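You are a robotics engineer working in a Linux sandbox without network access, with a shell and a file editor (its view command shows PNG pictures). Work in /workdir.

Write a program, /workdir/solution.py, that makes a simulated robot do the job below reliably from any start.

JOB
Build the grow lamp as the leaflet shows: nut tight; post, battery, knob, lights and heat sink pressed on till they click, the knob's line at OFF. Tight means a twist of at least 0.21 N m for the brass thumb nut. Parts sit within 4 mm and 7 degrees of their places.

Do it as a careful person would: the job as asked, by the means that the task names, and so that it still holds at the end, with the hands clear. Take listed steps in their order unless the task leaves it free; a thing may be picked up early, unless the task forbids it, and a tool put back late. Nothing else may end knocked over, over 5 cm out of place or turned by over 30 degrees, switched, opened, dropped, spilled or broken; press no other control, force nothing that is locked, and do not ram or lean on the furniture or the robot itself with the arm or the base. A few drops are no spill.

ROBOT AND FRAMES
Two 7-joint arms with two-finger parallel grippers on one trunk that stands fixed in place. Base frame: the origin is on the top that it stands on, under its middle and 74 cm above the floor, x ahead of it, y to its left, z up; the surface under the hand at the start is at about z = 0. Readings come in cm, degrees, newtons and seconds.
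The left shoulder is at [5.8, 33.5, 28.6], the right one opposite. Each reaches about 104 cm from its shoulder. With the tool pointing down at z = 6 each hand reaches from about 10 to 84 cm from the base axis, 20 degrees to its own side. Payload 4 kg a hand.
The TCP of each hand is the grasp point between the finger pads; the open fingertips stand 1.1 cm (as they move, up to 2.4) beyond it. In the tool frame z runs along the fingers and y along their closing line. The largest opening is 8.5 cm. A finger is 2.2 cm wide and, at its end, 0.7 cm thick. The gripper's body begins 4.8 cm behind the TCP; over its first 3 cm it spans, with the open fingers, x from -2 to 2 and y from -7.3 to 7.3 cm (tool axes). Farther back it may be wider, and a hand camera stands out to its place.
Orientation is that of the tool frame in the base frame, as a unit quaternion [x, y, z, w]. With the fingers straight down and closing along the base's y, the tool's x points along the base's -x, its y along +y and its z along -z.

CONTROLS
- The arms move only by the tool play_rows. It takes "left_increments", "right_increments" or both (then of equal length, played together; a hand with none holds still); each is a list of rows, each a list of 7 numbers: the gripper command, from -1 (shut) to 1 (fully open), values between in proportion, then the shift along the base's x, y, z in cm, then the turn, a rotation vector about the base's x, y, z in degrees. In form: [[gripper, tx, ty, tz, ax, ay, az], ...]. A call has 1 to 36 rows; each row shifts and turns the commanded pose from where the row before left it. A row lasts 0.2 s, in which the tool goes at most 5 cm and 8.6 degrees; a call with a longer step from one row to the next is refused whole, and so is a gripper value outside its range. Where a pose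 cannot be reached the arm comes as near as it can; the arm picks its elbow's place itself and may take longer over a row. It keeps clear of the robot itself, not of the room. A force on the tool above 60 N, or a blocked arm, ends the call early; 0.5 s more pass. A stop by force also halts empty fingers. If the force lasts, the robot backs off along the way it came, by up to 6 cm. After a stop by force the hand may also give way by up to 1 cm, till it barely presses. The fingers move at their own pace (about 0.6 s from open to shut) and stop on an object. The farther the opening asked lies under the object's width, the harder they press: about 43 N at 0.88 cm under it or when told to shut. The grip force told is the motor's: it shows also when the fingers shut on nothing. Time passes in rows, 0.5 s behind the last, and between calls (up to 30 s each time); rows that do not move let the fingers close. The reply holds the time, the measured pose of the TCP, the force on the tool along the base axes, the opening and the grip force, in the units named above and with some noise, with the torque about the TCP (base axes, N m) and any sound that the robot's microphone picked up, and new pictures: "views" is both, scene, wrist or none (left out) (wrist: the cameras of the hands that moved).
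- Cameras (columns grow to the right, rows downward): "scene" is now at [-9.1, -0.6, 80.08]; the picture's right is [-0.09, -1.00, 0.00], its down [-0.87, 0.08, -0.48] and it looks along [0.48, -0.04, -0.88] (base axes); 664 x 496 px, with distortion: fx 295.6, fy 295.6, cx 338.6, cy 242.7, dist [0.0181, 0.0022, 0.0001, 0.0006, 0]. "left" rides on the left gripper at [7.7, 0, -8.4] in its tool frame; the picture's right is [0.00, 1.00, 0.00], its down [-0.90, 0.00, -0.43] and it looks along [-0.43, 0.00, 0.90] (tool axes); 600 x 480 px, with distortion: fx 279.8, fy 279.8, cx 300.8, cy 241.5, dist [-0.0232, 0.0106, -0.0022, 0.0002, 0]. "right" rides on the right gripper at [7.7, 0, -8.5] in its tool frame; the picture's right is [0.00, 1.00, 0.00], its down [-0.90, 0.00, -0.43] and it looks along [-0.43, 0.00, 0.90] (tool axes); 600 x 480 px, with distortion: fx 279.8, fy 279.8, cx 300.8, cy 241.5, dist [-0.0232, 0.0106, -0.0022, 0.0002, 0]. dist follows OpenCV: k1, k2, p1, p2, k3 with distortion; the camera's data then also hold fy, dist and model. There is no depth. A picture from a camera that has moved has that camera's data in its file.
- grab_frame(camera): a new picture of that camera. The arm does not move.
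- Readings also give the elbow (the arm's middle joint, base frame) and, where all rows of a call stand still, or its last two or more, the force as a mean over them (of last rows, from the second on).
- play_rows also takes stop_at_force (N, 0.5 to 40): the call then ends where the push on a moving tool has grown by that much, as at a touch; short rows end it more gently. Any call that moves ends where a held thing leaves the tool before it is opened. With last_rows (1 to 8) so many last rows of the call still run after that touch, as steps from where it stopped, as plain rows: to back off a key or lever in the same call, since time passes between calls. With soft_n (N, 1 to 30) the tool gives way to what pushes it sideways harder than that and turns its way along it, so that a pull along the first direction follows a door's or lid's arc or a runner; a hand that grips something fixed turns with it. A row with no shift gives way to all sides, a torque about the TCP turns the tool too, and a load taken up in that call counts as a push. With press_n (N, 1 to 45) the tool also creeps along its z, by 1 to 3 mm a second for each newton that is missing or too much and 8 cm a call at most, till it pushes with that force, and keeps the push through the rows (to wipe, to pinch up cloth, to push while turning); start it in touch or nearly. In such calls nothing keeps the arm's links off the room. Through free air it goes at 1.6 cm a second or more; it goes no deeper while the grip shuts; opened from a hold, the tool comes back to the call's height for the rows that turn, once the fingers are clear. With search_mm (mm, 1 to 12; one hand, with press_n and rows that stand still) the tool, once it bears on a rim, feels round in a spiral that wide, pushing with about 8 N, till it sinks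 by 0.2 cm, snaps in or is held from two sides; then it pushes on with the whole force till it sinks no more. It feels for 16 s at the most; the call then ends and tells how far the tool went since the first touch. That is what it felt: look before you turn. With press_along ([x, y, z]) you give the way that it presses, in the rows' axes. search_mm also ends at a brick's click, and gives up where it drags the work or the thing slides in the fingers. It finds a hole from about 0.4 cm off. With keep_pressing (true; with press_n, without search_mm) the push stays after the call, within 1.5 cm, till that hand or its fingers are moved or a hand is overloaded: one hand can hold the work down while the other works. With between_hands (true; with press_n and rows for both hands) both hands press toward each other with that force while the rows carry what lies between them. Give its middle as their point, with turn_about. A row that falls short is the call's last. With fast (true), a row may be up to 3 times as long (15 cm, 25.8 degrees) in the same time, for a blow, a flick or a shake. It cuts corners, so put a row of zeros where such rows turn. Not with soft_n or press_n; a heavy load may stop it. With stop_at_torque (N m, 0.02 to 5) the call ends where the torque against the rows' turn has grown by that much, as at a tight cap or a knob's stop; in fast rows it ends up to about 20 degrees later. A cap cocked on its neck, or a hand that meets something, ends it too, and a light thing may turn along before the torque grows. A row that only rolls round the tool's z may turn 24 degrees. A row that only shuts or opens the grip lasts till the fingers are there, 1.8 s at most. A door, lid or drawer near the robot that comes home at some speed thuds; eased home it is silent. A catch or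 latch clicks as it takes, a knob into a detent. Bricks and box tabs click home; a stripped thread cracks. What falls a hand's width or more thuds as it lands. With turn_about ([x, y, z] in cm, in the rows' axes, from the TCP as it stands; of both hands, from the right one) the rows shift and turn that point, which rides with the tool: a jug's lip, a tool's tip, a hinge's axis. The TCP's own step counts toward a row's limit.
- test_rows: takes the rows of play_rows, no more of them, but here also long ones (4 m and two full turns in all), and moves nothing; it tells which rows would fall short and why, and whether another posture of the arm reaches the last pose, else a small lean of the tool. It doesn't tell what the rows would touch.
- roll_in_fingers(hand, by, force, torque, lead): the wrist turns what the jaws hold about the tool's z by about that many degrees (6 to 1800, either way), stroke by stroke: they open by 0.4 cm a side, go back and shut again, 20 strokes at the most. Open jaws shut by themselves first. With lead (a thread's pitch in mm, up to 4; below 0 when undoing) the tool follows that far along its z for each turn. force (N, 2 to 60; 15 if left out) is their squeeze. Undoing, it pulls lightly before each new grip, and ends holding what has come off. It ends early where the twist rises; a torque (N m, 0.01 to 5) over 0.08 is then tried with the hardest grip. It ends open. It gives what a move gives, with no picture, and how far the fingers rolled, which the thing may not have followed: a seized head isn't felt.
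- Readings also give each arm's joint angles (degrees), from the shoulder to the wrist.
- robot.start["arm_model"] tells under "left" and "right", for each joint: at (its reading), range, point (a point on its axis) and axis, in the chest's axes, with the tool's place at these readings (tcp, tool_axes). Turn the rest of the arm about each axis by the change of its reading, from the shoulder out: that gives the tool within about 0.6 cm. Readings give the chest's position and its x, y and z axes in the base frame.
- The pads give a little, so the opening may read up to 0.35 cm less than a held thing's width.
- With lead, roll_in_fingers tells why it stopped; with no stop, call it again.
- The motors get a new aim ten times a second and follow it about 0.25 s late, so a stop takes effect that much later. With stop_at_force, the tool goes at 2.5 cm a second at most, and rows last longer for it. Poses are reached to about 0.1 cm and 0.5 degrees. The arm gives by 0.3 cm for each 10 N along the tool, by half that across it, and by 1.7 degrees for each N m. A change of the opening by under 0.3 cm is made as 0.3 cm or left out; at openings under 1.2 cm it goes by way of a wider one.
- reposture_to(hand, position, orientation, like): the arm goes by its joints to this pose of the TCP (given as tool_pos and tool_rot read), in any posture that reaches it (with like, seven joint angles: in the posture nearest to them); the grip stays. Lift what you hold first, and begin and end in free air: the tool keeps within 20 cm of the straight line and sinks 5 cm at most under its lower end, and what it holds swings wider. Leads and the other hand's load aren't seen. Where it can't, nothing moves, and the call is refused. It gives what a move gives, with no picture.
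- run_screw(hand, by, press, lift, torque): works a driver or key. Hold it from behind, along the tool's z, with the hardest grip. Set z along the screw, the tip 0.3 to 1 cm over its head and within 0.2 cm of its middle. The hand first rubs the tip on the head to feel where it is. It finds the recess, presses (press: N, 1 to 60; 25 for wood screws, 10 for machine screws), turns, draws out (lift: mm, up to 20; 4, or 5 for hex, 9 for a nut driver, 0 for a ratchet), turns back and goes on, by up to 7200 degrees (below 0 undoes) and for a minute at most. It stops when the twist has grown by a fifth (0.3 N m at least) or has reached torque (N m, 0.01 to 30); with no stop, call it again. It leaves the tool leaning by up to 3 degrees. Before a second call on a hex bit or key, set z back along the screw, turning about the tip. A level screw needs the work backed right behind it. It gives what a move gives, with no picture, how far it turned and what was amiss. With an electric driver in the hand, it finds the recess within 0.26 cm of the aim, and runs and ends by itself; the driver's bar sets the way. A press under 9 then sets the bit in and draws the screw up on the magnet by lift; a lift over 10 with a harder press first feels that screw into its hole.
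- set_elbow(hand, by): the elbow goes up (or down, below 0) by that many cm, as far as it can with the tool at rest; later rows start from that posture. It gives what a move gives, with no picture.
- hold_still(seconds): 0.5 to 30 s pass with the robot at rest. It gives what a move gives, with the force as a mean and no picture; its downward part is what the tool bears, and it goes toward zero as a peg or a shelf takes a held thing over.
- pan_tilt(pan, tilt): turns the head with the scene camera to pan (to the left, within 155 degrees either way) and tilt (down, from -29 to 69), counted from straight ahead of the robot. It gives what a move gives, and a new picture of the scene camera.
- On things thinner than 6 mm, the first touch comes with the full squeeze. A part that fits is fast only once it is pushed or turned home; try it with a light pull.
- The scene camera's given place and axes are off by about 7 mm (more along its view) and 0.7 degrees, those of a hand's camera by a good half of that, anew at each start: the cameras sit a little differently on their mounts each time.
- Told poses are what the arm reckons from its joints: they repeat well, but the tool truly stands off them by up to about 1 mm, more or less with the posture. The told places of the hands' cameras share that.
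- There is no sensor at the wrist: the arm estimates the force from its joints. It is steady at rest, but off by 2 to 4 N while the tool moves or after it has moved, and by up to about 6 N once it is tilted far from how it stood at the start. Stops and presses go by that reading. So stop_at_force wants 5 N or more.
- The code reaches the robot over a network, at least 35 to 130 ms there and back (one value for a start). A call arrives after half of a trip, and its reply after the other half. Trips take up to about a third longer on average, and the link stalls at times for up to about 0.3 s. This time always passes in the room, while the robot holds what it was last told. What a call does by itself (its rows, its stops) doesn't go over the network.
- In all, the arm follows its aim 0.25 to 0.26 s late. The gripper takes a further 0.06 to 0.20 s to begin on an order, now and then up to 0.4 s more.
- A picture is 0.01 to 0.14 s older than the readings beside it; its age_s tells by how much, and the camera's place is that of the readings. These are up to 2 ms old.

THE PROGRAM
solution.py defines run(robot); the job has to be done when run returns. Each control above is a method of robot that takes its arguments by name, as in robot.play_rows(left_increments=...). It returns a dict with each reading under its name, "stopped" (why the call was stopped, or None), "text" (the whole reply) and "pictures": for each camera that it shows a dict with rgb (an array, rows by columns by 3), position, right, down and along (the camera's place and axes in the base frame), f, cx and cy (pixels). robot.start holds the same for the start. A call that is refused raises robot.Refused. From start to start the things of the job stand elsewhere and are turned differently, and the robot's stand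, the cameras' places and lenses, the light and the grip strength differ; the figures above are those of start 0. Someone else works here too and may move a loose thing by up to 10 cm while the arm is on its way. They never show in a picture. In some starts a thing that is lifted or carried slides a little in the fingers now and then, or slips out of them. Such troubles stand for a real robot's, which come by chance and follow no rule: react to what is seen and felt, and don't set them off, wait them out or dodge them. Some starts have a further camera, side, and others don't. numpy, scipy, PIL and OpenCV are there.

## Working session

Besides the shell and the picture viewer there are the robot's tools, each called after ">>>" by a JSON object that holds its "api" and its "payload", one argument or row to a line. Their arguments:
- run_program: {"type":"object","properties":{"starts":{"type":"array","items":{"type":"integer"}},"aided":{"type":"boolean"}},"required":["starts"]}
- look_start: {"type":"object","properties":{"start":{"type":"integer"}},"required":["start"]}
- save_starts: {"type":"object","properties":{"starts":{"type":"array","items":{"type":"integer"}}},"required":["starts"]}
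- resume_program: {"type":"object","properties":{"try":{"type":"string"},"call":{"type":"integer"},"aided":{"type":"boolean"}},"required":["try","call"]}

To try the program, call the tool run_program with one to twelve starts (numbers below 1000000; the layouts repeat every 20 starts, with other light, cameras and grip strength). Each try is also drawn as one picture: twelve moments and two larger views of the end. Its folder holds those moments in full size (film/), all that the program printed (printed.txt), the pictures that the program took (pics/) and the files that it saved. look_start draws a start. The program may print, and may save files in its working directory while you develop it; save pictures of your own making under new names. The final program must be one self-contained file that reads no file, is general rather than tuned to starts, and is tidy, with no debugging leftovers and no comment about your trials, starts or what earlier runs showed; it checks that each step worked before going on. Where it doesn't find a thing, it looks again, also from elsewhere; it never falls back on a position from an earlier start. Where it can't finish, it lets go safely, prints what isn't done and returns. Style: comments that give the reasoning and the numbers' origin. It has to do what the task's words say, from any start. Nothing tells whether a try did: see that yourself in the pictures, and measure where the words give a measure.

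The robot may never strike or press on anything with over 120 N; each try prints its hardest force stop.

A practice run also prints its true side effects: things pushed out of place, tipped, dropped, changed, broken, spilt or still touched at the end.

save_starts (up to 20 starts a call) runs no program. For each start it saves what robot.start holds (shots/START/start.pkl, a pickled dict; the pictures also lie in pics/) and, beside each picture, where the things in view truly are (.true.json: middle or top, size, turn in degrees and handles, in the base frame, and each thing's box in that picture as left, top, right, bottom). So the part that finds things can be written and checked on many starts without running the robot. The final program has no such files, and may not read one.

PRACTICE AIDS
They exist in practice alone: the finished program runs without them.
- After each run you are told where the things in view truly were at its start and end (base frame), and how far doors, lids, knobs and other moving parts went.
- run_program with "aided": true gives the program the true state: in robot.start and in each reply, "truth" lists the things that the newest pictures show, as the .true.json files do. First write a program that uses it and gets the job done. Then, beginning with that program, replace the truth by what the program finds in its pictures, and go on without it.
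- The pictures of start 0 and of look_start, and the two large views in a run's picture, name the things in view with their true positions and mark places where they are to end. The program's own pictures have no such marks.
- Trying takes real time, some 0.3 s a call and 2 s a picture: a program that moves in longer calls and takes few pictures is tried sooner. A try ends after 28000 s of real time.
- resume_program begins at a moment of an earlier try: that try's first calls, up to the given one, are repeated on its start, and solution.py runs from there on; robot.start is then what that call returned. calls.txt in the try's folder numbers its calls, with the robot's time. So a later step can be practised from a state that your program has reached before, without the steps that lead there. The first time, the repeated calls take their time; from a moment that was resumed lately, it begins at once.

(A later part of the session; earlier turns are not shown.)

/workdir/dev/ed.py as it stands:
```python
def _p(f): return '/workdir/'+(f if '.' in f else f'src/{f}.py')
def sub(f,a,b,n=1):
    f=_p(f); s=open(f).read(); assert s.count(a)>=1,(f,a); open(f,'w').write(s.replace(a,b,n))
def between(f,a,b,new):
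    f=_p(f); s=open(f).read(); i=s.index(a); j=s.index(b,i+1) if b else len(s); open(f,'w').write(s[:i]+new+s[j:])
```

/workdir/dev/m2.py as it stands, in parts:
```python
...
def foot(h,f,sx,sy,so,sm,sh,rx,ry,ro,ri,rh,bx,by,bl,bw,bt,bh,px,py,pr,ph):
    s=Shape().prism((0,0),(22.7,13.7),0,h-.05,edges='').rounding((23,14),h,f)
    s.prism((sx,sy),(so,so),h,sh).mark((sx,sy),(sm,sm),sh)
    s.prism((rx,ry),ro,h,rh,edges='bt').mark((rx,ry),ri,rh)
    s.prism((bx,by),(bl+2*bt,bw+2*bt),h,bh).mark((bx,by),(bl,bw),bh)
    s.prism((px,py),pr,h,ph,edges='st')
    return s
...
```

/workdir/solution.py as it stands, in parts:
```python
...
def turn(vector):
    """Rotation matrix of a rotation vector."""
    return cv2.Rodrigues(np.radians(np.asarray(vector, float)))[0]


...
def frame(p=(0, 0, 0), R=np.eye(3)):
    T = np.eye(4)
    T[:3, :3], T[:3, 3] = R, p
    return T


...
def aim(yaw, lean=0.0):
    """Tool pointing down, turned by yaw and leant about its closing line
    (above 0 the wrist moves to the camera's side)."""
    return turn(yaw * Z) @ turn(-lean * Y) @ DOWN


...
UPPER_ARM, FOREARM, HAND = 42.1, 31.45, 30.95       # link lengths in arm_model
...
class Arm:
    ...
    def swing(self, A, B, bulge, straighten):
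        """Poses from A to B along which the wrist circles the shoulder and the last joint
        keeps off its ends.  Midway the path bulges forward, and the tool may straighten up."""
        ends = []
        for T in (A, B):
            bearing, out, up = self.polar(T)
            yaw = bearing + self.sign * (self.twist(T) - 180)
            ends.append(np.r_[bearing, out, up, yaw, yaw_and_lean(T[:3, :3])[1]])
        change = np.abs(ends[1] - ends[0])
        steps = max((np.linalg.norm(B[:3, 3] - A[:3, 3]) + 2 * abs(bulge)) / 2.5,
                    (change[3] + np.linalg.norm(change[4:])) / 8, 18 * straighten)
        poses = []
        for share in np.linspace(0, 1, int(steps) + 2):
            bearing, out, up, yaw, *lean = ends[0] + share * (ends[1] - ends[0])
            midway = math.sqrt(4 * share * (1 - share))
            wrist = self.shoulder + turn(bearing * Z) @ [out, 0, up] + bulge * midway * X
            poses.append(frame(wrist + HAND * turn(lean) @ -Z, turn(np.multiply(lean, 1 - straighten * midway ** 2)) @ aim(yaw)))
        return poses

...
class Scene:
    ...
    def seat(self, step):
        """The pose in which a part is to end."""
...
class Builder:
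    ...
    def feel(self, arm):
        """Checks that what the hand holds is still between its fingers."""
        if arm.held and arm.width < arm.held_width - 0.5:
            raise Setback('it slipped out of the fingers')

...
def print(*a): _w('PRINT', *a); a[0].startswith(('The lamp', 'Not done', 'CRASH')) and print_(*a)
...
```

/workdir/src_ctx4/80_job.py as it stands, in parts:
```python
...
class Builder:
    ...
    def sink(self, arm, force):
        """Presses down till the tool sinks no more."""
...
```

```bash
cd /workdir; cat src/10_geometry.py src/20_shapes.py; cat mk.sh
```

```text
import itertools
import math
from dataclasses import dataclass, replace
from functools import cached_property, lru_cache

import cv2
import numpy as np
from scipy.ndimage import maximum_filter
from scipy.spatial.distance import cdist
from scipy.spatial.transform import Rotation

# ---------------------------------------------------------------- geometry
# Lengths are in cm and angles in degrees.  A pose is a 4 x 4 matrix.

X, Y, Z = np.eye(3)
DOWN = np.diag([-1.0, 1.0, -1.0])       # fingers down, camera towards the robot


def unit(v):
    return v / (np.linalg.norm(v, axis=-1, keepdims=True) + 1e-12)


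def wrap(angle, period=360.0):
    return (angle + period / 2) % period - period / 2


def turn(vector):
    """Rotation matrix of a rotation vector."""
    return cv2.Rodrigues(np.radians(np.asarray(vector, float)))[0]


def turn_of(R):
    return Rotation.from_matrix(R).as_rotvec(degrees=True)


def frame(p=(0, 0, 0), R=np.eye(3)):
    T = np.eye(4)
    T[:3, :3], T[:3, 3] = R, p
    return T


def inverse(T):
    return frame(-T[:3, :3].T @ T[:3, 3], T[:3, :3].T)


def apply(T, points):
    return np.asarray(points, float) @ T[:3, :3].T + T[:3, 3]


def shifted(T, by):
    return frame(T[:3, 3] + by, T[:3, :3])


def nudged(T, step):
    """T after a small shift and turn (six numbers) about its own origin."""
    return frame(T[:3, 3] + step[:3], turn(step[3:]) @ T[:3, :3])


def offset(A, B):
    """The shift and turn (six numbers) that take pose A to pose B."""
    return np.r_[B[:3, 3] - A[:3, 3], turn_of(B[:3, :3] @ A[:3, :3].T)]


def heading(v):
    return math.degrees(math.atan2(v[1], v[0]))


def angle_between(a, b):
    return math.degrees(math.acos(np.clip(unit(a) @ unit(b), -1, 1)))


def turn_onto(a, b):
    """The least rotation that takes direction a to direction b."""
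    return turn(unit(np.cross(a, b)) * angle_between(a, b))


def aim(yaw, lean=0.0):
    """Tool pointing down, turned by yaw and leant about its closing line
    (above 0 the wrist moves to the camera's side)."""
    return turn(yaw * Z) @ turn(-lean * Y) @ DOWN


class Shape:
    """A rigid thing: convex solids, the edges a camera sees, and coloured spots."""

    def __init__(self):
        self.solids, self.hull, self._edges, self._spots = [], [], [], []

    def line(self, a, b, side, other=None, smooth=False):
        """An edge between faces with the normals side and other.  A smooth one
        (a facet border of a round face) shows only where it is the outline."""
        a, b = np.asarray(a, float), np.asarray(b, float)
        length = np.linalg.norm(b - a)
        n = int(length / 0.3) + 1
        rest = np.r_[(b - a) / n, side, side if other is None else other, smooth]
        self._edges += [np.r_[a + (b - a) * (i + 0.5) / n, rest] for i in range(n)]

    @staticmethod
    def outline(at, size, z):
        """Corners of a rectangle (size is a pair) or a circle (size is its radius)."""
        if np.ndim(size):
            xy = np.array([[1, 1], [-1, 1], [-1, -1], [1, -1]]) * np.asarray(size) / 2
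        else:
            a = np.linspace(0, 2 * np.pi, 72 if size > 2 else 32, endpoint=False)
            xy = size * np.c_[np.cos(a), np.sin(a)]
        return np.c_[xy + at, np.full(len(xy), z)]

    def mark(self, at, size, z, up=1):
        """The rim of a hole or a label on a level face."""
        ring = self.outline(at, size, z)
        for a, b in zip(ring, np.roll(ring, -1, 0)):
            self.line(a, b, up * Z)
        return self

    def rounding(self, size, z, radius):
        """The outline of a box's rounded top edges."""
        for t in np.radians([0, 22.5, 45, 67.5, 90]):
            ring = self.outline((0, 0), np.subtract(size, 2 * radius * (1 - math.sin(t))),
                                z - radius * (1 - math.cos(t)))
            for a, b in zip(ring, np.roll(ring, -1, 0)):
                out = unit(np.cross(b - a, Z))
                self.line(a, b, *(math.sin(t + d) * out + math.cos(t + d) * Z
                                  for d in (-np.pi / 16, np.pi / 16)), smooth=True)
        return self

    def prism(self, at, size, z0, z1, top=None, edges='bst', paint=None, pose=np.eye(4)):
        """A box or a cone; edges picks its bottom, side and top edges."""
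        low = apply(pose, self.outline(at, size, z0))
        high = apply(pose, self.outline(at, size if top is None else top, z1))
        up, n = pose[:3, 2], len(low)
        sides = unit(np.cross(np.roll(low, -1, 0) - low, high - low))
        for i in range(n if edges else 0):
            j = (i + 1) % n
            if 'b' in edges:
                self.line(low[i], low[j], sides[i], -up)
            if 't' in edges:
                self.line(high[i], high[j], sides[i], up)
            if 's' in edges:
                self.line(low[i], high[i], sides[i], sides[i - 1], smooth=n > 4)
        some = slice(None, None, max(1, n // 16))
        normals = np.vstack([sides[some], up, -up])
        anchors = np.vstack([low[some], high[0], low[0]])
        self.solids.append((normals, (normals * anchors).sum(1)))
        self.hull.append((low[some], high[some]))
        if paint:
            for i in range(0, n, max(1, n // 8)):
                j = (i + 1) % n
                self.spot((low[i] + low[j] + high[i] + high[j]) / 4, paint, sides[i])
        return self

    def spot(self, p, colour, normal=Z):
        self._spots.append((np.asarray(p, float), np.asarray(normal, float), colour))
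        return self

    def spots_round(self, radius, z, colour, up=1):
        for p in self.outline((0, 0), radius, z)[::4 if radius <= 2 else 9]:
            self.spot(p, colour, up * Z)
        return self

    @cached_property
    def edges(self):
        e = np.array(self._edges)
        return e[:, 0:3], e[:, 3:6], e[:, 6:9], e[:, 9:12], e[:, 12] > 0

    @cached_property
    def spots(self):
        return tuple(np.array(column) for column in zip(*self._spots))

    @cached_property
    def corners(self):
        return np.vstack([np.vstack(pair) for pair in self.hull])

    @cached_property
    def middle(self):
        return (self.corners.min(0) + self.corners.max(0)) / 2

    @cached_property
    def radius(self):
        return np.linalg.norm(self.corners - self.middle, axis=1).max()

    @cached_property
    def skin(self):
        """Points along the solids' edges, a centimetre apart at most."""
        points = []
        for low, high in self.hull:
            for a, b in zip(np.vstack([low, high, low]),
                            np.vstack([np.roll(low, 1, 0), np.roll(high, 1, 0), high])):
                points.append(np.linspace(a, b, int(np.linalg.norm(b - a)) + 2))
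        points = np.vstack(points)
        return points[np.unique(np.round(points / 0.35), axis=0, return_index=True)[1]]

    def gaps(self, points):
        """How far each point is outside each solid (at least), below 0 inside."""
        return np.array([(points @ n.T - d).max(1) for n, d in self.solids])

    def way_out(self, points, way, margin=0.0):
        """How far each point must go that way to be past the shape, grown by margin."""
        need = np.zeros(len(points))
        for n, d in self.solids:
            slope = n @ way
            slope[np.abs(slope) < 1e-6] = 1e-6
            cross = (d + margin - points @ n.T) / slope
            enter, leave = cross[:, slope < 0].max(1), cross[:, slope > 0].min(1)
            need = np.maximum(need, np.where(enter < leave, leave, 0))
        return need

    def hides(self, points, eye, margin=-0.02):
        """Which points the solids, grown by margin, hide from the eye."""
        hidden = np.zeros(len(points), bool)
        rays = unit(points - eye)
        if not (np.linalg.norm(np.cross(rays, self.middle - eye), axis=1) < self.radius + 0.5).any():
            return hidden
        for n, d in self.solids:
            here, there = points @ n.T - d - margin, eye @ n.T - d - margin
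            cross = here / (here - there + 1e-12)
            enter = np.where(here > 0, np.where(there > 0, 2, cross), 0).max(1)
            leave = np.where((here <= 0) & (there > 0), cross, 1).min(1)
            hidden |= enter < leave
        return hidden


def facing(edges, eye):
    """Which edge samples show from the eye (or from each of many eyes)."""
    P, _, A, B, smooth = edges
    a = eye @ A.T > (P * A).sum(1)
    b = eye @ B.T > (P * B).sum(1)
    return np.where(smooth, a ^ b, a | b)


# ---------------------------------------------------------------- the hand

def knuckle(width):
    """(y, z) of a finger's outer pivot: its 5.75 cm link swings about (1.32, -7.75)."""
    sine = (min(width, 8.5) / 2 - 0.55) / 5.75
    return 1.32 + 5.75 * sine, -7.75 + 5.75 * math.sqrt(1 - sine * sine)


def fingertip(width):
    """How far the fingertips stand beyond the TCP: 1.1 cm open, 2.4 cm shut."""
    return knuckle(width)[1] + 4.45


def bar(shape, a, b, breadth, thickness):
    """Adds a link from a to b, both (y, z) in the tool frame."""
    a, b = np.r_[0, a], np.r_[0, b]
    w = unit(b - a)
    shape.prism((0, 0), (breadth, thickness), -0.4, np.linalg.norm(b - a) + 0.4, edges='',
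                pose=frame(a, np.c_[X, np.cross(w, X), w]))


@lru_cache(maxsize=None)
def gripper(width, whole=False):
    """The hand at an opening, measured in pictures that the other hand took of it:
    what its own camera sees of it, or the whole with cameras and wrist, a little large."""
    shape, tip = Shape(), fingertip(width)
    y, z = knuckle(width)
    swing = math.asin((y - 1.32) / 5.75) - math.asin(3.7 / 5.75)
    crank = (3.06 + 3.17 * math.cos(swing + 0.12), -8.35 - 3.17 * math.sin(swing + 0.12))
    for s in (1, -1):
        shape.prism((0, s * (width / 2 + 0.37)), (2.2, 0.74), tip - 3.8, tip, edges='')
        shape.prism((0, s * (width / 2 + 0.95)), (1.5, 0.6), tip - 3.8, tip - 0.7, edges='')
        bar(shape, (s * 1.32, -7.75), (s * y, z), 3.9, 1.2)
        bar(shape, (s * y, z + 0.2), (s * (y + 1.8), z - 0.65), 2.7, 1.2)
        bar(shape, (s * (y + 1.8), z - 0.65), (s * crank[0], crank[1]), 2.7, 1.2)
    shape.prism((0, 0), (6.0, 8.4), -10.0, -6.5, top=(3.0, 4.0), edges='')
    shape.prism((0, 0), 4.1, -13.0, -10.0, edges='')
    if whole:
        shape.prism((0, 0), (3.1, 4.2), -1.55, 1.55, edges='', pose=frame((8.3, 0, -9.75), turn(-25 * Y)))     # the camera
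        shape.prism((5.6, 0), (4.0, 4.2), -13.0, -9.9, edges='')        # its strut
        shape.prism((-4.4, 0), (2.8, 4.0), -12.5, -7.8, edges='')       # the cable's plug
        shape.prism((2.4, 0), (13.6, 10.4), -17.5, -13.0, edges='')
        shape.prism((0, 0), (10.0, 10.0), -36.0, -17.5, edges='')
    return shape
#!/bin/sh
cd /workdir; if [ "$1" = final ]; then cat src/*.py > solution.py; else cat src/*.py dev/hook.py $1 > solution.py; fi; python3 -m py_compile solution.py
```

```bash
cd /workdir
./mk.sh final; python -m pyflakes solution.py 2>&1 | head; awk 'length>125' solution.py | wc -l; grep -n "print(" solution.py; grep -n -i -E "truth|aided|start [0-9]|debug|trial|open\(|pickle" solution.py
```

```text
python3.13: No module named pyflakes
1
2266:                print(f'{step.part}: {setback}')
2299:                print(f'The {arm.side} arm is not parked: {trouble}.')
2317:        print(f'Stopped: {trouble}.')
2320:    print('Not done: ' + ', '.join(missing) if missing else 'The lamp is built.')
1621:def in_the_open(arm, T, obstacles):
1631:    best, start, end = (np.inf, None), in_the_open(arm, arm.order, obstacles), in_the_open(arm, T, obstacles)
```

```bash
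cd /workdir; ls src; cat > src/00_head.py <<'E'
"""Builds the grow lamp in the leaflet's order: saucer, battery, knob, post, head, spacer,
nut, the three lights and the heat sink.

Every thing is known by a model of its edges and colours, which is fitted to the pictures
of the hands' cameras.  The cameras are first calibrated on the lamp's foot.  Each part is
then taken in a grip that suits both ends of its way, measured in the fingers, lined up over
its seat by sight, and pressed in by feel.  A step counts as done when the click was heard,
or the nut's twist felt, and a picture shows the part in its seat.  A part that was moved or
fell is looked for, stood up again if need be, and tried anew.
"""

E
./mk.sh final; awk 'length>125 {print NR": "length}' solution.py; python - <<'E'
import ast,re
src=open('/workdir/solution.py').read(); t=ast.parse(src)
names=[n.name for n in ast.walk(t) if isinstance(n,(ast.FunctionDef,ast.ClassDef))]
names+=[x.id for n in t.body if isinstance(n,ast.Assign) for tt in n.targets for x in ast.walk(tt) if isinstance(x,ast.Name)]
print('unused:',[n for n in names if len(re.findall(r'\b'+n+r'\b',src))<2])
for c in re.findall(r"^    '(\w+)': \(\(",src,re.M):
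    if src.count(f"'{c}'")<2: print('colour',c)
E
cp -r src src_ctx12a; cp solution.py dev/solution_043.py
```

```text
10_geometry.py
20_shapes.py
25_kit.py
30_vision.py
35_search.py
50_arm.py
60_scene.py
70_plan.py
80_job.py
1249: 129
unused: []
```

```bash
cd /workdir/dev; python - <<'E'
from ed import *
sub('50_arm',"""            poses.append(frame(wrist + HAND * turn(lean) @ -Z, turn(np.multiply(lean, 1 - straighten * midway ** 2)) @ aim(yaw)))
""","""            R = turn(np.multiply(lean, 1 - straighten * midway ** 2)) @ aim(yaw)
            poses.append(frame(wrist + HAND * turn(lean) @ -Z, R))
""")
E
cd ..; ./mk.sh final; awk 'length>125 {print NR": "length}' solution.py; rm -r src_ctx12a; cp -r src src_ctx12a; cp solution.py dev/solution_043.py; head -14 solution.py
```

```text
"""Builds the grow lamp in the leaflet's order: saucer, battery, knob, post, head, spacer,
nut, the three lights and the heat sink.

Every thing is known by a model of its edges and colours, which is fitted to the pictures
of the hands' cameras.  The cameras are first calibrated on the lamp's foot.  Each part is
then taken in a grip that suits both ends of its way, measured in the fingers, lined up over
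its seat by sight, and pressed in by feel.  A step counts as done when the click was heard,
or the nut's twist felt, and a picture shows the part in its seat.  A part that was moved or
fell is looked for, stood up again if need be, and tried anew.
"""

import itertools
import math
from dataclasses import dataclass, replace
```

>>> {"api": "run_program", "payload": {
  "starts": [207,208,209,210,211,212]
}}

```text
start 207: the program ran to its end; ended at 799 s after 269 calls; force stops 0; side effects: none; picture: runs/043_start207/film.png
truly, at the start (base frame, cm): lamp foot middle [26.4, -3.1, 2.3], turned -134.0 degrees; clay saucer middle [35.1, 31.0, 1.4], turned -84.0 degrees; white lamp head middle [37.5, -30.9, 1.4], turned -90.0 degrees; black spacer middle [20.0, 31.0, 0.8], turned -84.0 degrees; green battery middle [21.3, 18.1, 1.8], turned -84.0 degrees; timer knob middle [26.3, 31.1, 1.3], turned -84.0 degrees; square lamp post middle [31.1, 20.5, 8.7], turned -84.0 degrees; brass thumb nut middle [20.6, 25.0, 1.1], turned -84.0 degrees; red plug-in light middle [23.4, -21.5, 1.5], turned -156.0 degrees; blue plug-in light middle [21.5, -31.0, 1.5], turned -90.0 degrees; white plug-in light middle [18.0, -37.4, 1.5], turned -55.0 degrees; black heat sink middle [29.2, -31.0, 1.6], turned -90.0 degrees; grow lamp leaflet middle [56.3, -0.7, 13.3], turned -92.0 degrees; yellow lamp tray middle [28.6, 25.8, 1.7], turned -84.0 degrees; grey lamp tray middle [30.0, -31.0, 0.7], turned -90.0 degrees
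truly, at the end (base frame, cm): lamp foot middle [26.4, -3.1, 2.3], turned -134.0 degrees; clay saucer middle [26.8, -5.6, 2.2], turned -145.0 degrees; white lamp head middle [29.0, -4.1, 14.7], turned -134.0 degrees; black spacer middle [34.2, 1.2, 16.1], turned -146.0 degrees; green battery middle [28.6, 5.2, 2.6], turned -134.0 degrees; timer knob middle [17.5, -6.4, 2.1], turned -135.0 degrees; square lamp post middle [34.1, 1.2, 9.5], turned -43.0 degrees; brass thumb nut middle [34.1, 1.2, 17.2], turned -97.0 degrees; black heat sink middle [27.2, -6.0, 16.3], turned -134.0 degrees; tube plug middle [49.3, -62.0, 0.7], turned 90.0 degrees; tube plug middle [49.3, -63.9, 0.7], turned 90.0 degrees; tube plug middle [49.3, -65.8, 0.7], turned 90.0 degrees; blue towel middle [21.9, 52.0, 2.0], its own corners [[20.0, 52.3, 0.1], [13.5, 47.8, 1.2], [30.0, 46.6, 1.5], [36.3, 48.4, 0.1]], 21% lying open; tube plug middle [49.3, -67.7, 0.7], turned 90.0 degrees; tube plug middle [49.3, -69.6, 0.7], turned 90.0 degrees; drip tube middle [21.5, -62.0, 0.2]
The lamp is built.

start 208: the program ran to its end; ended at 870 s after 309 calls; force stops 0; side effects: none; picture: runs/043_start208/film.png
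truly, at the start (base frame, cm): lamp foot middle [37.8, 1.2, 2.3], turned -108.0 degrees; clay saucer middle [41.0, 37.9, 1.4], turned -89.0 degrees; white lamp head middle [42.5, -25.9, 1.4], turned -90.0 degrees; black spacer middle [26.0, 39.2, 0.8], turned -89.0 degrees; green battery middle [26.1, 26.2, 1.8], turned -89.0 degrees; timer knob middle [32.2, 38.8, 1.3], turned -89.0 degrees; square lamp post middle [36.1, 27.8, 8.7], turned -89.0 degrees; brass thumb nut middle [26.0, 33.2, 1.1], turned -89.0 degrees; red plug-in light middle [30.2, -16.4, 1.5], turned -28.0 degrees; blue plug-in light middle [26.5, -26.0, 1.5], turned -90.0 degrees; white plug-in light middle [31.5, -35.9, 1.5], turned 106.0 degrees; black heat sink middle [34.2, -26.0, 1.6], turned -90.0 degrees; yellow lamp tray middle [34.0, 33.3, 1.7], turned -89.0 degrees; grow lamp leaflet middle [61.0, 2.2, 13.3], turned -90.0 degrees; blue towel middle [26.9, 57.0, 2.0], its own corners [[25.0, 57.3, 0.1], [18.5, 52.8, 1.2], [35.0, 51.6, 1.5], [41.3, 53.4, 0.1]], 21% lying open; grey lamp tray middle [35.0, -26.0, 0.7], turned -90.0 degrees
truly, at the end (base frame, cm): lamp foot middle [37.8, 1.2, 2.3], turned -108.0 degrees; clay saucer middle [39.3, -0.9, 2.2], turned -62.0 degrees; white lamp head middle [40.5, 1.4, 14.7], turned -108.0 degrees; black spacer middle [42.9, 8.6, 16.1], turned -94.0 degrees; green battery middle [36.1, 9.6, 2.6], turned -108.0 degrees; timer knob middle [31.2, -5.6, 2.1], turned -107.0 degrees; square lamp post middle [42.8, 8.5, 9.5], turned 72.0 degrees; brass thumb nut middle [42.8, 8.5, 17.2], turned 13.0 degrees; black heat sink middle [39.7, -1.0, 16.3], turned -108.0 degrees; blue towel middle [26.9, 57.0, 2.0], its own corners [[25.0, 57.3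, 0.1], [18.5, 52.8, 1.2], [35.0, 51.6, 1.5], [41.3, 53.4, 0.1]], 21% lying open; drip tube middle [26.5, -57.0, 0.2]; drip tube middle [26.5, -58.9, 0.2]; drip tube middle [26.5, -60.8, 0.2]; drip tube middle [26.5, -62.7, 0.2]; drip tube middle [26.5, -64.6, 0.2]; drip tube middle [26.5, -66.5, 0.2]
post: it does not go in
The lamp is built.

start 209: the program ran to its end; ended at 831 s after 286 calls; force stops 0; side effects: none; picture: runs/043_start209/film.png
truly, at the start (base frame, cm): lamp foot middle [27.7, -2.6, 2.3], turned -122.0 degrees; clay saucer middle [35.9, 30.6, 1.4], turned -90.0 degrees; white lamp head middle [37.5, -30.9, 1.4], turned -90.0 degrees; black spacer middle [20.9, 32.0, 0.8], turned -90.0 degrees; green battery middle [21.0, 19.0, 1.8], turned -90.0 degrees; timer knob middle [27.1, 31.6, 1.3], turned -90.0 degrees; square lamp post middle [31.0, 20.6, 8.7], turned -90.0 degrees; brass thumb nut middle [21.0, 26.0, 1.1], turned -90.0 degrees; red plug-in light middle [21.5, -24.5, 1.5], turned -90.0 degrees; blue plug-in light middle [21.5, -31.0, 1.5], turned -90.0 degrees; white plug-in light middle [23.3, -42.2, 1.5], turned 106.0 degrees; black heat sink middle [29.2, -31.0, 1.6], turned -90.0 degrees; grow lamp leaflet middle [55.5, -2.0, 13.3], turned -90.0 degrees; yellow lamp tray middle [29.0, 26.1, 1.7], turned -90.0 degrees; grey lamp tray middle [30.0, -31.0, 0.7], turned -90.0 degrees; blue towel middle [21.9, 52.0, 2.0], its own corners [[20.0, 52.3, 0.1], [13.5, 47.8, 1.2], [30.0, 46.6, 1.5], [36.3, 48.4, 0.1]], 21% lying open
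truly, at the end (base frame, cm): lamp foot middle [27.8, -2.6, 2.3], turned -122.0 degrees; clay saucer middle [28.7, -4.9, 2.2], turned 133.0 degrees; white lamp head middle [30.4, -3.0, 14.7], turned -122.0 degrees; green battery middle [28.2, 6.0, 2.6], turned -122.0 degrees; timer knob middle [19.7, -7.5, 2.1], turned -122.0 degrees; square lamp post middle [34.4, 3.3, 9.5], turned -32.0 degrees; brass thumb nut middle [34.4, 3.3, 17.2], turned -132.0 degrees; black heat sink middle [29.1, -5.1, 16.3], turned -122.0 degrees; tube plug middle [49.3, -62.0, 0.7], turned 90.0 degrees; tube plug middle [49.3, -63.9, 0.7], turned 90.0 degrees; tube plug middle [49.3, -65.8, 0.7], turned 90.0 degrees; blue towel middle [21.9, 52.0, 2.0], its own corners [[20.0, 52.3, 0.1], [13.5, 47.8, 1.2], [30.0, 46.6, 1.5], [36.3, 48.4, 0.1]], 21% lying open; tube plug middle [49.3, -67.7, 0.7], turned 90.0 degrees; tube plug middle [49.3, -69.6, 0.7], turned 90.0 degrees; drip tube middle [21.5, -62.0, 0.2]; tube plug middle [49.3, -71.5, 0.7], turned 90.0 degrees
The lamp is built.

start 210: the program ran to its end; ended at 756 s after 266 calls; force stops 0; side effects: none; picture: runs/043_start210/film.png
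truly, at the start (base frame, cm): lamp foot middle [33.8, -12.4, 2.3], turned -27.0 degrees; clay saucer middle [42.0, 21.5, 1.4], turned -90.0 degrees; white lamp head middle [42.2, -42.8, 1.4], turned -90.0 degrees; black spacer middle [27.0, 23.0, 0.8], turned -90.0 degrees; green battery middle [27.0, 10.0, 1.8], turned -90.0 degrees; timer knob middle [33.2, 22.5, 1.3], turned -90.0 degrees; square lamp post middle [37.0, 11.5, 8.7], turned -90.0 degrees; brass thumb nut middle [27.0, 17.0, 1.1], turned -90.0 degrees; red plug-in light middle [27.9, -39.9, 1.5], turned 31.0 degrees; blue plug-in light middle [28.3, -45.8, 1.5], turned -65.0 degrees; white plug-in light middle [25.2, -53.6, 1.5], turned -107.0 degrees; black heat sink middle [33.9, -42.8, 1.6], turned -90.0 degrees; grow lamp leaflet middle [60.5, -12.0, 13.3], turned -90.0 degrees; yellow lamp tray middle [35.0, 17.0, 1.7], turned -90.0 degrees; grey lamp tray middle [34.7, -42.8, 0.7], turned -90.0 degrees
truly, at the end (base frame, cm): lamp foot middle [33.8, -12.3, 2.3], turned -27.0 degrees; clay saucer middle [36.1, -11.2, 2.2], turned -35.0 degrees; white lamp head middle [34.0, -9.6, 14.7], turned -27.0 degrees; green battery middle [25.3, -12.7, 2.6], turned -27.0 degrees; timer knob middle [39.5, -19.9, 2.1], turned -27.0 degrees; square lamp post middle [27.4, -6.3, 9.5], turned 64.0 degrees; brass thumb nut middle [27.4, -6.3, 17.2], turned 5.0 degrees; black heat sink middle [36.3, -10.7, 16.3], turned -26.0 degrees; grey lamp tray middle [34.7, -42.8, 0.7], turned -90.0 degrees; blue towel middle [26.9, 42.0, 2.0], its own corners [[25.0, 42.3, 0.1], [18.5, 37.8, 1.2], [35.0, 36.6, 1.5], [41.3, 38.4, 0.1]], 21% lying open; drip tube middle [26.5, -72.0, 0.2]; drip tube middle [26.5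, -73.9, 0.2]; tube plug middle [54.3, -72.0, 0.7], turned 90.0 degrees; drip tube middle [26.5, -75.8, 0.2]; tube plug middle [54.3, -73.9, 0.7], turned 90.0 degrees; drip tube middle [26.5, -77.7, 0.2]
The lamp is built.

start 211: the program ran to its end; ended at 855 s after 300 calls; force stops 0; side effects: none; picture: runs/043_start211/film.png
truly, at the start (base frame, cm): lamp foot middle [25.4, -5.6, 2.3], turned -162.0 degrees; clay saucer middle [35.4, 31.4, 1.4], turned -87.0 degrees; white lamp head middle [37.5, -30.9, 1.4], turned -90.0 degrees; black spacer middle [20.4, 32.2, 0.8], turned -87.0 degrees; green battery middle [21.0, 19.2, 1.8], turned -87.0 degrees; timer knob middle [26.6, 32.0, 1.3], turned -87.0 degrees; square lamp post middle [30.9, 21.2, 8.7], turned -87.0 degrees; brass thumb nut middle [20.7, 26.2, 1.1], turned -87.0 degrees; red plug-in light middle [21.5, -24.5, 1.5], turned -90.0 degrees; blue plug-in light middle [23.2, -32.9, 1.5], turned 18.0 degrees; white plug-in light middle [23.8, -48.5, 1.1], turned 124.0 degrees; black heat sink middle [29.6, -32.4, 1.6], turned 81.0 degrees; grow lamp leaflet middle [55.5, -2.0, 13.3], turned -90.0 degrees; yellow lamp tray middle [28.7, 26.6, 1.7], turned -87.0 degrees; grey lamp tray middle [30.0, -31.0, 0.7], turned -90.0 degrees
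truly, at the end (base frame, cm): lamp foot middle [25.4, -5.6, 2.3], turned -162.0 degrees; clay saucer middle [24.7, -8.1, 2.2], turned -98.0 degrees; white lamp head middle [27.2, -7.6, 14.7], turned -162.0 degrees; black spacer middle [34.4, -5.4, 16.1], turned -177.0 degrees; green battery middle [31.2, 0.7, 2.6], turned -162.0 degrees; timer knob middle [16.1, -4.3, 2.1], turned -162.0 degrees; square lamp post middle [34.3, -5.3, 9.5], turned -72.0 degrees; brass thumb nut middle [34.3, -5.3, 17.2], turned -126.0 degrees; black heat sink middle [24.8, -8.4, 16.3], turned 17.0 degrees; tube plug middle [49.3, -62.0, 0.7], turned 90.0 degrees; tube plug middle [49.3, -63.9, 0.7], turned 90.0 degrees; tube plug middle [49.3, -65.8, 0.7], turned 90.0 degrees; blue towel middle [21.9, 52.0, 2.0], its own corners [[20.0, 52.3, 0.1], [13.4, 47.8, 1.2], [30.0, 46.6, 1.5], [36.3, 48.4, 0.1]], 21% lying open; tube plug middle [49.3, -67.7, 0.7], turned 90.0 degrees; tube plug middle [49.3, -69.6, 0.7], turned 90.0 degrees; drip tube middle [21.5, -62.0, 0.2]
nut: it is not fast
The lamp is built.

start 212: the program ran to its end; ended at 874 s after 295 calls; force stops 0; side effects: none; picture: runs/043_start212/film.png
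truly, at the start (base frame, cm): lamp foot middle [37.1, 2.0, 2.3], turned -76.0 degrees; clay saucer middle [42.0, 36.5, 1.4], turned -90.0 degrees; white lamp head middle [42.5, -25.9, 1.4], turned -90.0 degrees; black spacer middle [27.0, 38.0, 0.8], turned -90.0 degrees; green battery middle [27.0, 25.0, 1.8], turned -90.0 degrees; timer knob middle [33.2, 37.5, 1.3], turned -90.0 degrees; square lamp post middle [37.0, 26.5, 8.7], turned -90.0 degrees; brass thumb nut middle [27.0, 32.0, 1.1], turned -90.0 degrees; red plug-in light middle [26.5, -19.5, 1.5], turned -90.0 degrees; blue plug-in light middle [26.5, -26.0, 1.5], turned -90.0 degrees; white plug-in light middle [27.6, -43.6, 1.1], turned -18.0 degrees; black heat sink middle [34.7, -28.4, 1.6], turned 104.0 degrees; grow lamp leaflet middle [60.5, 3.0, 13.3], turned -90.0 degrees; yellow lamp tray middle [35.0, 32.0, 1.7], turned -90.0 degrees; grey lamp tray middle [35.0, -26.0, 0.7], turned -90.0 degrees; blue towel middle [26.9, 57.0, 2.0], its own corners [[25.0, 57.3, 0.1], [18.5, 52.8, 1.2], [35.0, 51.6, 1.5], [41.3, 53.4, 0.1]], 21% lying open
truly, at the end (base frame, cm): lamp foot middle [37.2, 2.0, 2.3], turned -76.0 degrees; clay saucer middle [39.5, 1.0, 2.2], turned -149.0 degrees; white lamp head middle [39.3, 3.7, 14.7], turned -77.0 degrees; black spacer middle [37.7, 11.0, 16.1], turned -62.0 degrees; green battery middle [31.3, 8.3, 2.6], turned -76.0 degrees; timer knob middle [35.1, -7.2, 2.1], turned -81.0 degrees; square lamp post middle [37.6, 10.9, 9.5], turned -167.0 degrees; brass thumb nut middle [37.6, 10.9, 17.2], turned 44.0 degrees; black heat sink middle [39.9, 1.2, 16.3], turned 103.0 degrees; blue towel middle [26.9, 57.0, 2.0], its own corners [[25.0, 57.3,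 0.1], [18.5, 52.8, 1.2], [35.0, 51.6, 1.5], [41.3, 53.4, 0.1]], 21% lying open; drip tube middle [26.5, -57.0, 0.2]; drip tube middle [26.5, -58.9, 0.2]; drip tube middle [26.5, -60.8, 0.2]; drip tube middle [26.5, -62.7, 0.2]; drip tube middle [26.5, -64.6, 0.2]; drip tube middle [26.5, -66.5, 0.2]
knob: it is not in sight where it was
The lamp is built.
```

```bash
cd /workdir; ls runs/043_start211 runs/043_start211/pics | head -20; grep -n "roll_in" runs/043_start211/calls.txt | cut -c1-300; grep -c roll_in runs/043_start*/calls.txt
```

```text
runs/043_start211:
calls.txt
film
film.png
pics
printed.txt
solution.py

runs/043_start211/pics:
000_left.json
000_left.png
000_right.json
000_right.png
000_scene.json
000_scene.png
008_right.json
008_right.png
011_right.json
011_right.png
013_right.json
193:193 525.0 s roll_in_fingers
194:194 554.9 s roll_in_fingers
204:204 633.7 s roll_in_fingers
205:205 660.4 s roll_in_fingers
runs/043_start207/calls.txt:3
runs/043_start208/calls.txt:3
runs/043_start209/calls.txt:3
runs/043_start210/calls.txt:3
runs/043_start211/calls.txt:4
runs/043_start212/calls.txt:3
```

View /workdir/runs/043_start212/film.png

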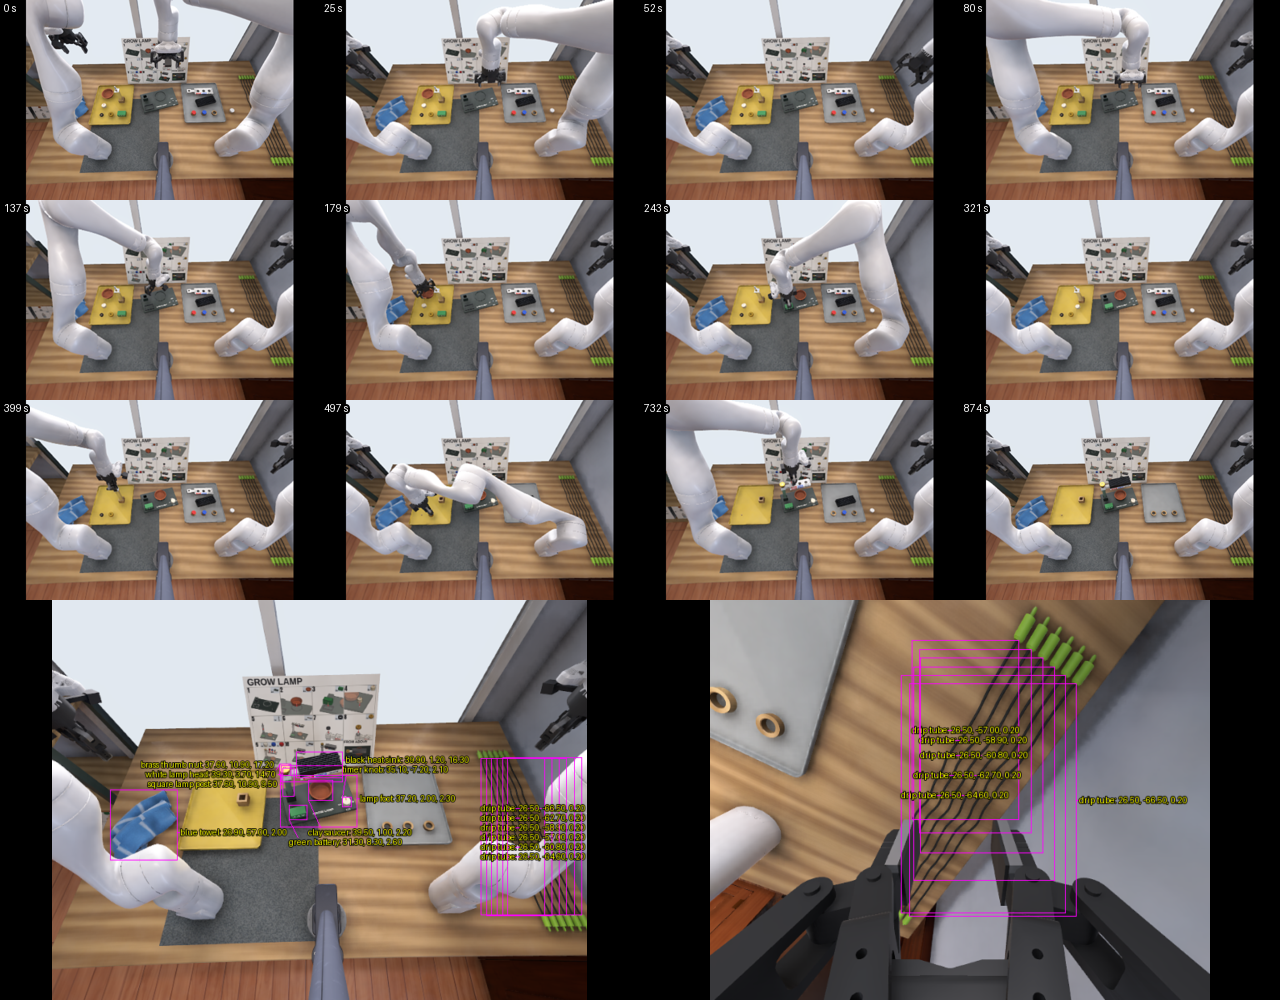

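```bash
cd /workdir; sed -n '186,210p' runs/043_start211/calls.txt | tr '\n' ';'; echo; grep -h -A0 "knob middle" /dev/null; cat > solution.py <<'E'
def run(robot):
    print(robot.start['stopped'])
    print([l[:260] for l in robot.start['text'].splitlines() if not any(k in l for k in ('joint','chest','elbow','head pan','_rot'))])
E
python - <<'E'
import glob,re
print(open('/workdir/runs/043_start212/calls.txt').read().replace('play_rows','').replace('\n',';')[1100:2300])
E
ls runs/043_start212/pics/*.png | sed 's/.*\///;s/.png//' | tr '\n' ' ' | cut -c1-900
```

```text
186 450.0 s play_rows;187 450.8 s play_rows;188 452.4 s play_rows;189 453.2 s play_rows;190 454.5 s play_rows;191 456.5 s play_rows;192 458.4 s play_rows;193 525.0 s roll_in_fingers;194 554.9 s roll_in_fingers;195 556.2 s play_rows;196 557.6 s play_rows;197 558.4 s play_rows;198 561.2 s play_rows;199 562.0 s play_rows;200 564.5 s play_rows;201 565.3 s play_rows;202 566.5 s play_rows;203 567.7 s play_rows;204 633.7 s roll_in_fingers;205 660.4 s roll_in_fingers;206 661.1 s play_rows;207 662.5 s play_rows;208 663.3 s play_rows;209 670.0 s play_rows;210 678.1 s play_rows;
 s ;94 272.5 s ;95 273.3 s ;96 288.4 s ;97 289.1 s ;98 293.4 s ;99 294.1 s ;100 298.4 s ;101 299.1 s ;102 321.4 s ;103 329.5 s ;104 331.8 s ;105 332.6 s ;106 335.1 s ;107 335.8 s ;108 337.4 s ;109 338.4 s ;110 339.3 s ;111 348.2 s ;112 349.3 s ;113 350.1 s ;114 351.7 s ;115 352.5 s ;116 353.9 s ;117 355.9 s ;118 357.8 s ;119 359.8 s ;120 361.7 s ;121 363.7 s ;122 365.0 s ;123 367.3 s ;124 368.7 s ;125 370.6 s ;126 372.6 s ;127 374.5 s ;128 376.4 s ;129 378.4 s ;130 379.5 s ;131 380.3 s ;132 386.6 s ;133 390.8 s ;134 391.5 s ;135 394.1 s ;136 394.8 s ;137 396.1 s ;138 397.2 s ;139 398.2 s ;140 398.9 s ;141 402.8 s ;142 403.5 s ;143 405.3 s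 ;144 406.0 s ;145 407.7 s ;146 409.6 s ;147 411.6 s ;148 415.0 s ;149 417.0 s ;150 418.9 s ;151 420.7 s ;152 422.1 s ;153 422.8 s ;154 428.6 s ;155 434.0 s ;156 434.7 s ;157 437.4 s ;158 438.2 s ;159 440.0 s ;160 440.9 s ;161 441.6 s ;162 446.4 s ;163 447.1 s ;164 449.0 s ;165 449.8 s ;166 451.4 s ;167 453.3 s ;168 455.3 s ;169 457.2 s ;170 458.6 s ;171 459.9 s ;172 460.7 s ;173 466.2 s ;174 467.0 s ;175 469.5 s ;176 470.2 s ;177 471.4 s ;178 472.5 s ;179 473.4 s ;180 474.2 s ;181 478.8 s ;182 479.5 s ;183 481.1 s ;184 481.9 s ;185 483.2 s ;186 48
000_left 000_right 000_scene 009_right 012_right 014_right 017_right 020_right 022_right 025_right 032_left 034_left 037_left 043_left 046_left 048_left 051_left 054_left 057_left 061_right 064_right 068_left 070_left 074_left 076_left 079_left 085_left 090_right 093_right 097_right 099_right 101_right 111_right 115_left 117_left 119_left 122_left 125_left 127_left 129_left 134_right 136_right 140_right 143_right 145_right 163_right 166_left 168_left 172_left 175_left 177_left 187_left 190_right 192_right 195_right 198_right 200_right 207_right 209_right 211_right 216_right 218_right 220_right 226_right 229_right 231_right 235_right 237_right 239_right 251_right 255_left 257_left 260_left 262_left 265_left 273_left 275_left 277_left 280_left 282_left 284_left 293_left 296_right 298_right 302_right 304_right 306_right 315_right 319_left 321_left 325_left 327_left 329_left 338_left 
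```

>>> {"api": "resume_program", "payload": {
  "try": "043_start211",
  "call": 194
}}

```text
start 211: the program ran to its end; ended at 555 s after 0 calls; force stops 0; side effects: lamp nut is still touched; picture: runs/044_start211/film.png
truly, at the start (base frame, cm): lamp foot middle [25.4, -5.6, 2.3], turned -162.0 degrees; clay saucer middle [35.4, 31.4, 1.4], turned -87.0 degrees; white lamp head middle [37.5, -30.9, 1.4], turned -90.0 degrees; black spacer middle [20.4, 32.2, 0.8], turned -87.0 degrees; green battery middle [21.0, 19.2, 1.8], turned -87.0 degrees; timer knob middle [26.6, 32.0, 1.3], turned -87.0 degrees; square lamp post middle [30.9, 21.2, 8.7], turned -87.0 degrees; brass thumb nut middle [20.7, 26.2, 1.1], turned -87.0 degrees; red plug-in light middle [21.5, -24.5, 1.5], turned -90.0 degrees; blue plug-in light middle [23.2, -32.9, 1.5], turned 18.0 degrees; white plug-in light middle [23.8, -48.5, 1.1], turned 124.0 degrees; black heat sink middle [29.6, -32.4, 1.6], turned 81.0 degrees; grow lamp leaflet middle [55.5, -2.0, 13.3], turned -90.0 degrees; yellow lamp tray middle [28.7, 26.6, 1.7], turned -87.0 degrees; grey lamp tray middle [30.0, -31.0, 0.7], turned -90.0 degrees
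truly, at the end (base frame, cm): lamp foot middle [25.4, -5.6, 2.3], turned -162.0 degrees; clay saucer middle [24.7, -8.1, 2.2], turned -98.0 degrees; white lamp head middle [27.2, -7.7, 14.4], turned -162.0 degrees; black spacer middle [34.3, -5.4, 16.2], turned -176.0 degrees; green battery middle [31.2, 0.7, 2.6], turned -162.0 degrees; timer knob middle [16.0, -4.3, 2.1], turned -162.0 degrees; square lamp post middle [34.3, -5.3, 9.5], turned -72.0 degrees; brass thumb nut middle [34.3, -5.3, 17.6], turned -136.0 degrees; red plug-in light middle [21.5, -24.5, 1.5], turned -90.0 degrees; blue plug-in light middle [23.2, -32.9, 1.5], turned 18.0 degrees; black heat sink middle [29.6, -32.4, 1.6], turned 81.0 degrees; grow lamp leaflet middle [55.5, -2.0, 13.3], turned -90.0 degrees; blue towel middle [21.9, 52.0, 2.0], its own corners [[20.0, 52.3, 0.1], [13.4, 47.8, 1.2], [30.0, 46.6, 1.5], [36.3, 48.4, 0.1]], 21% lying open; grey lamp tray middle [30.0, -31.0, 0.7], turned -90.0 degrees; yellow lamp tray middle [28.6, 26.6, 1.7], turned -87.0 degrees
the grip shut on nothing
['time_s: 554.9', 'left_tool_pos: [38.0, 56.94, 26.95]', 'left_contact_force: [1.5, -1.1, -1.0]', 'left_mean force: [1.53, -1.11, -1.02]', 'left_moment: [0.14, 0.32, 0.02]', 'left_width: 3.95', 'left_grasp_force: 0.0', 'right_tool_pos: [34.36, -5.4, 20.69]', 'right_contact_force: [-0.4, 0.7, 0.4]', 'right_mean force: [0.04, 0.88, 1.21]', 'right_moment: [-0.12, -0.11, -0.16]', 'right_width: 0.0', 'right_grasp_force: 20.3', 'fingers rolled: 180.0', 'strokes: 2', 'stopped: the grip shut on nothing']
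```

>>> {"api": "resume_program", "payload": {
  "try": "043_start211",
  "call": 205
}}

```text
start 211: the program ran to its end; ended at 660 s after 0 calls; force stops 0; side effects: none; picture: runs/045_start211/film.png
truly, at the start (base frame, cm): lamp foot middle [25.4, -5.6, 2.3], turned -162.0 degrees; clay saucer middle [35.4, 31.4, 1.4], turned -87.0 degrees; white lamp head middle [37.5, -30.9, 1.4], turned -90.0 degrees; black spacer middle [20.4, 32.2, 0.8], turned -87.0 degrees; green battery middle [21.0, 19.2, 1.8], turned -87.0 degrees; timer knob middle [26.6, 32.0, 1.3], turned -87.0 degrees; square lamp post middle [30.9, 21.2, 8.7], turned -87.0 degrees; brass thumb nut middle [20.7, 26.2, 1.1], turned -87.0 degrees; red plug-in light middle [21.5, -24.5, 1.5], turned -90.0 degrees; blue plug-in light middle [23.2, -32.9, 1.5], turned 18.0 degrees; white plug-in light middle [23.8, -48.5, 1.1], turned 124.0 degrees; black heat sink middle [29.6, -32.4, 1.6], turned 81.0 degrees; grow lamp leaflet middle [55.5, -2.0, 13.3], turned -90.0 degrees; yellow lamp tray middle [28.7, 26.6, 1.7], turned -87.0 degrees; grey lamp tray middle [30.0, -31.0, 0.7], turned -90.0 degrees
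truly, at the end (base frame, cm): lamp foot middle [25.4, -5.6, 2.3], turned -162.0 degrees; clay saucer middle [24.7, -8.1, 2.2], turned -98.0 degrees; white lamp head middle [27.3, -7.7, 14.7], turned -162.0 degrees; black spacer middle [34.4, -5.4, 16.1], turned -176.0 degrees; green battery middle [31.2, 0.7, 2.6], turned -162.0 degrees; timer knob middle [16.1, -4.3, 2.1], turned -162.0 degrees; square lamp post middle [34.3, -5.3, 9.5], turned -72.0 degrees; brass thumb nut middle [34.3, -5.3, 17.2], turned -126.0 degrees; red plug-in light middle [21.5, -24.5, 1.5], turned -90.0 degrees; blue plug-in light middle [23.2, -32.9, 1.5], turned 18.0 degrees; black heat sink middle [29.6, -32.4, 1.6], turned 81.0 degrees; grow lamp leaflet middle [55.5, -2.0, 13.3], turned -90.0 degrees; blue towel middle [21.9, 52.0, 2.0], its own corners [[20.0, 52.3, 0.1], [13.4, 47.8, 1.2], [30.0, 46.6, 1.5], [36.3, 48.4, 0.1]], 21% lying open; grey lamp tray middle [30.0, -31.0, 0.7], turned -90.0 degrees; yellow lamp tray middle [28.6, 26.6, 1.7], turned -87.0 degrees
the twist at the wrist rose to the torque asked for
['time_s: 660.4', 'left_tool_pos: [38.0, 56.94, 26.95]', 'left_contact_force: [1.4, -1.0, -1.3]', 'left_mean force: [1.46, -1.05, -1.22]', 'left_moment: [0.11, 0.3, 0.04]', 'left_width: 3.95', 'left_grasp_force: 0.0', 'right_tool_pos: [34.34, -5.36, 18.97]', 'right_contact_force: [-0.4, 0.2, 0.9]', 'right_mean force: [-0.55, 0.51, 0.77]', 'right_moment: [0.04, -0.16, -0.08]', 'right_width: 4.41', 'right_grasp_force: 0.0', 'fingers rolled: 143.0', 'strokes: 3', 'stopped: the twist at the wrist rose to the torque asked for']
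```

```bash
cd /workdir; ./mk.sh final; python - <<'E'
import cv2,numpy as np,glob,json
ims=[]
for n in ('117_left','119_left','122_left','125_left','127_left','129_left','134_right','136_right','140_right','143_right'):
    im=cv2.imread(f'runs/043_start212/pics/{n}.png')[::-1,::-1].copy()
    im=cv2.resize(im,(300,240),interpolation=cv2.INTER_AREA); cv2.putText(im,n,(2,14),0,.5,(0,255,255),1); ims.append(im)
cv2.imwrite('view/a.png',np.vstack([np.hstack(ims[:5]),np.hstack(ims[5:])]))
E
grep -h "roll_in" -A0 runs/039_start6*/log.txt | cut -c1-260 | head -8
```

```text
(no output)
```

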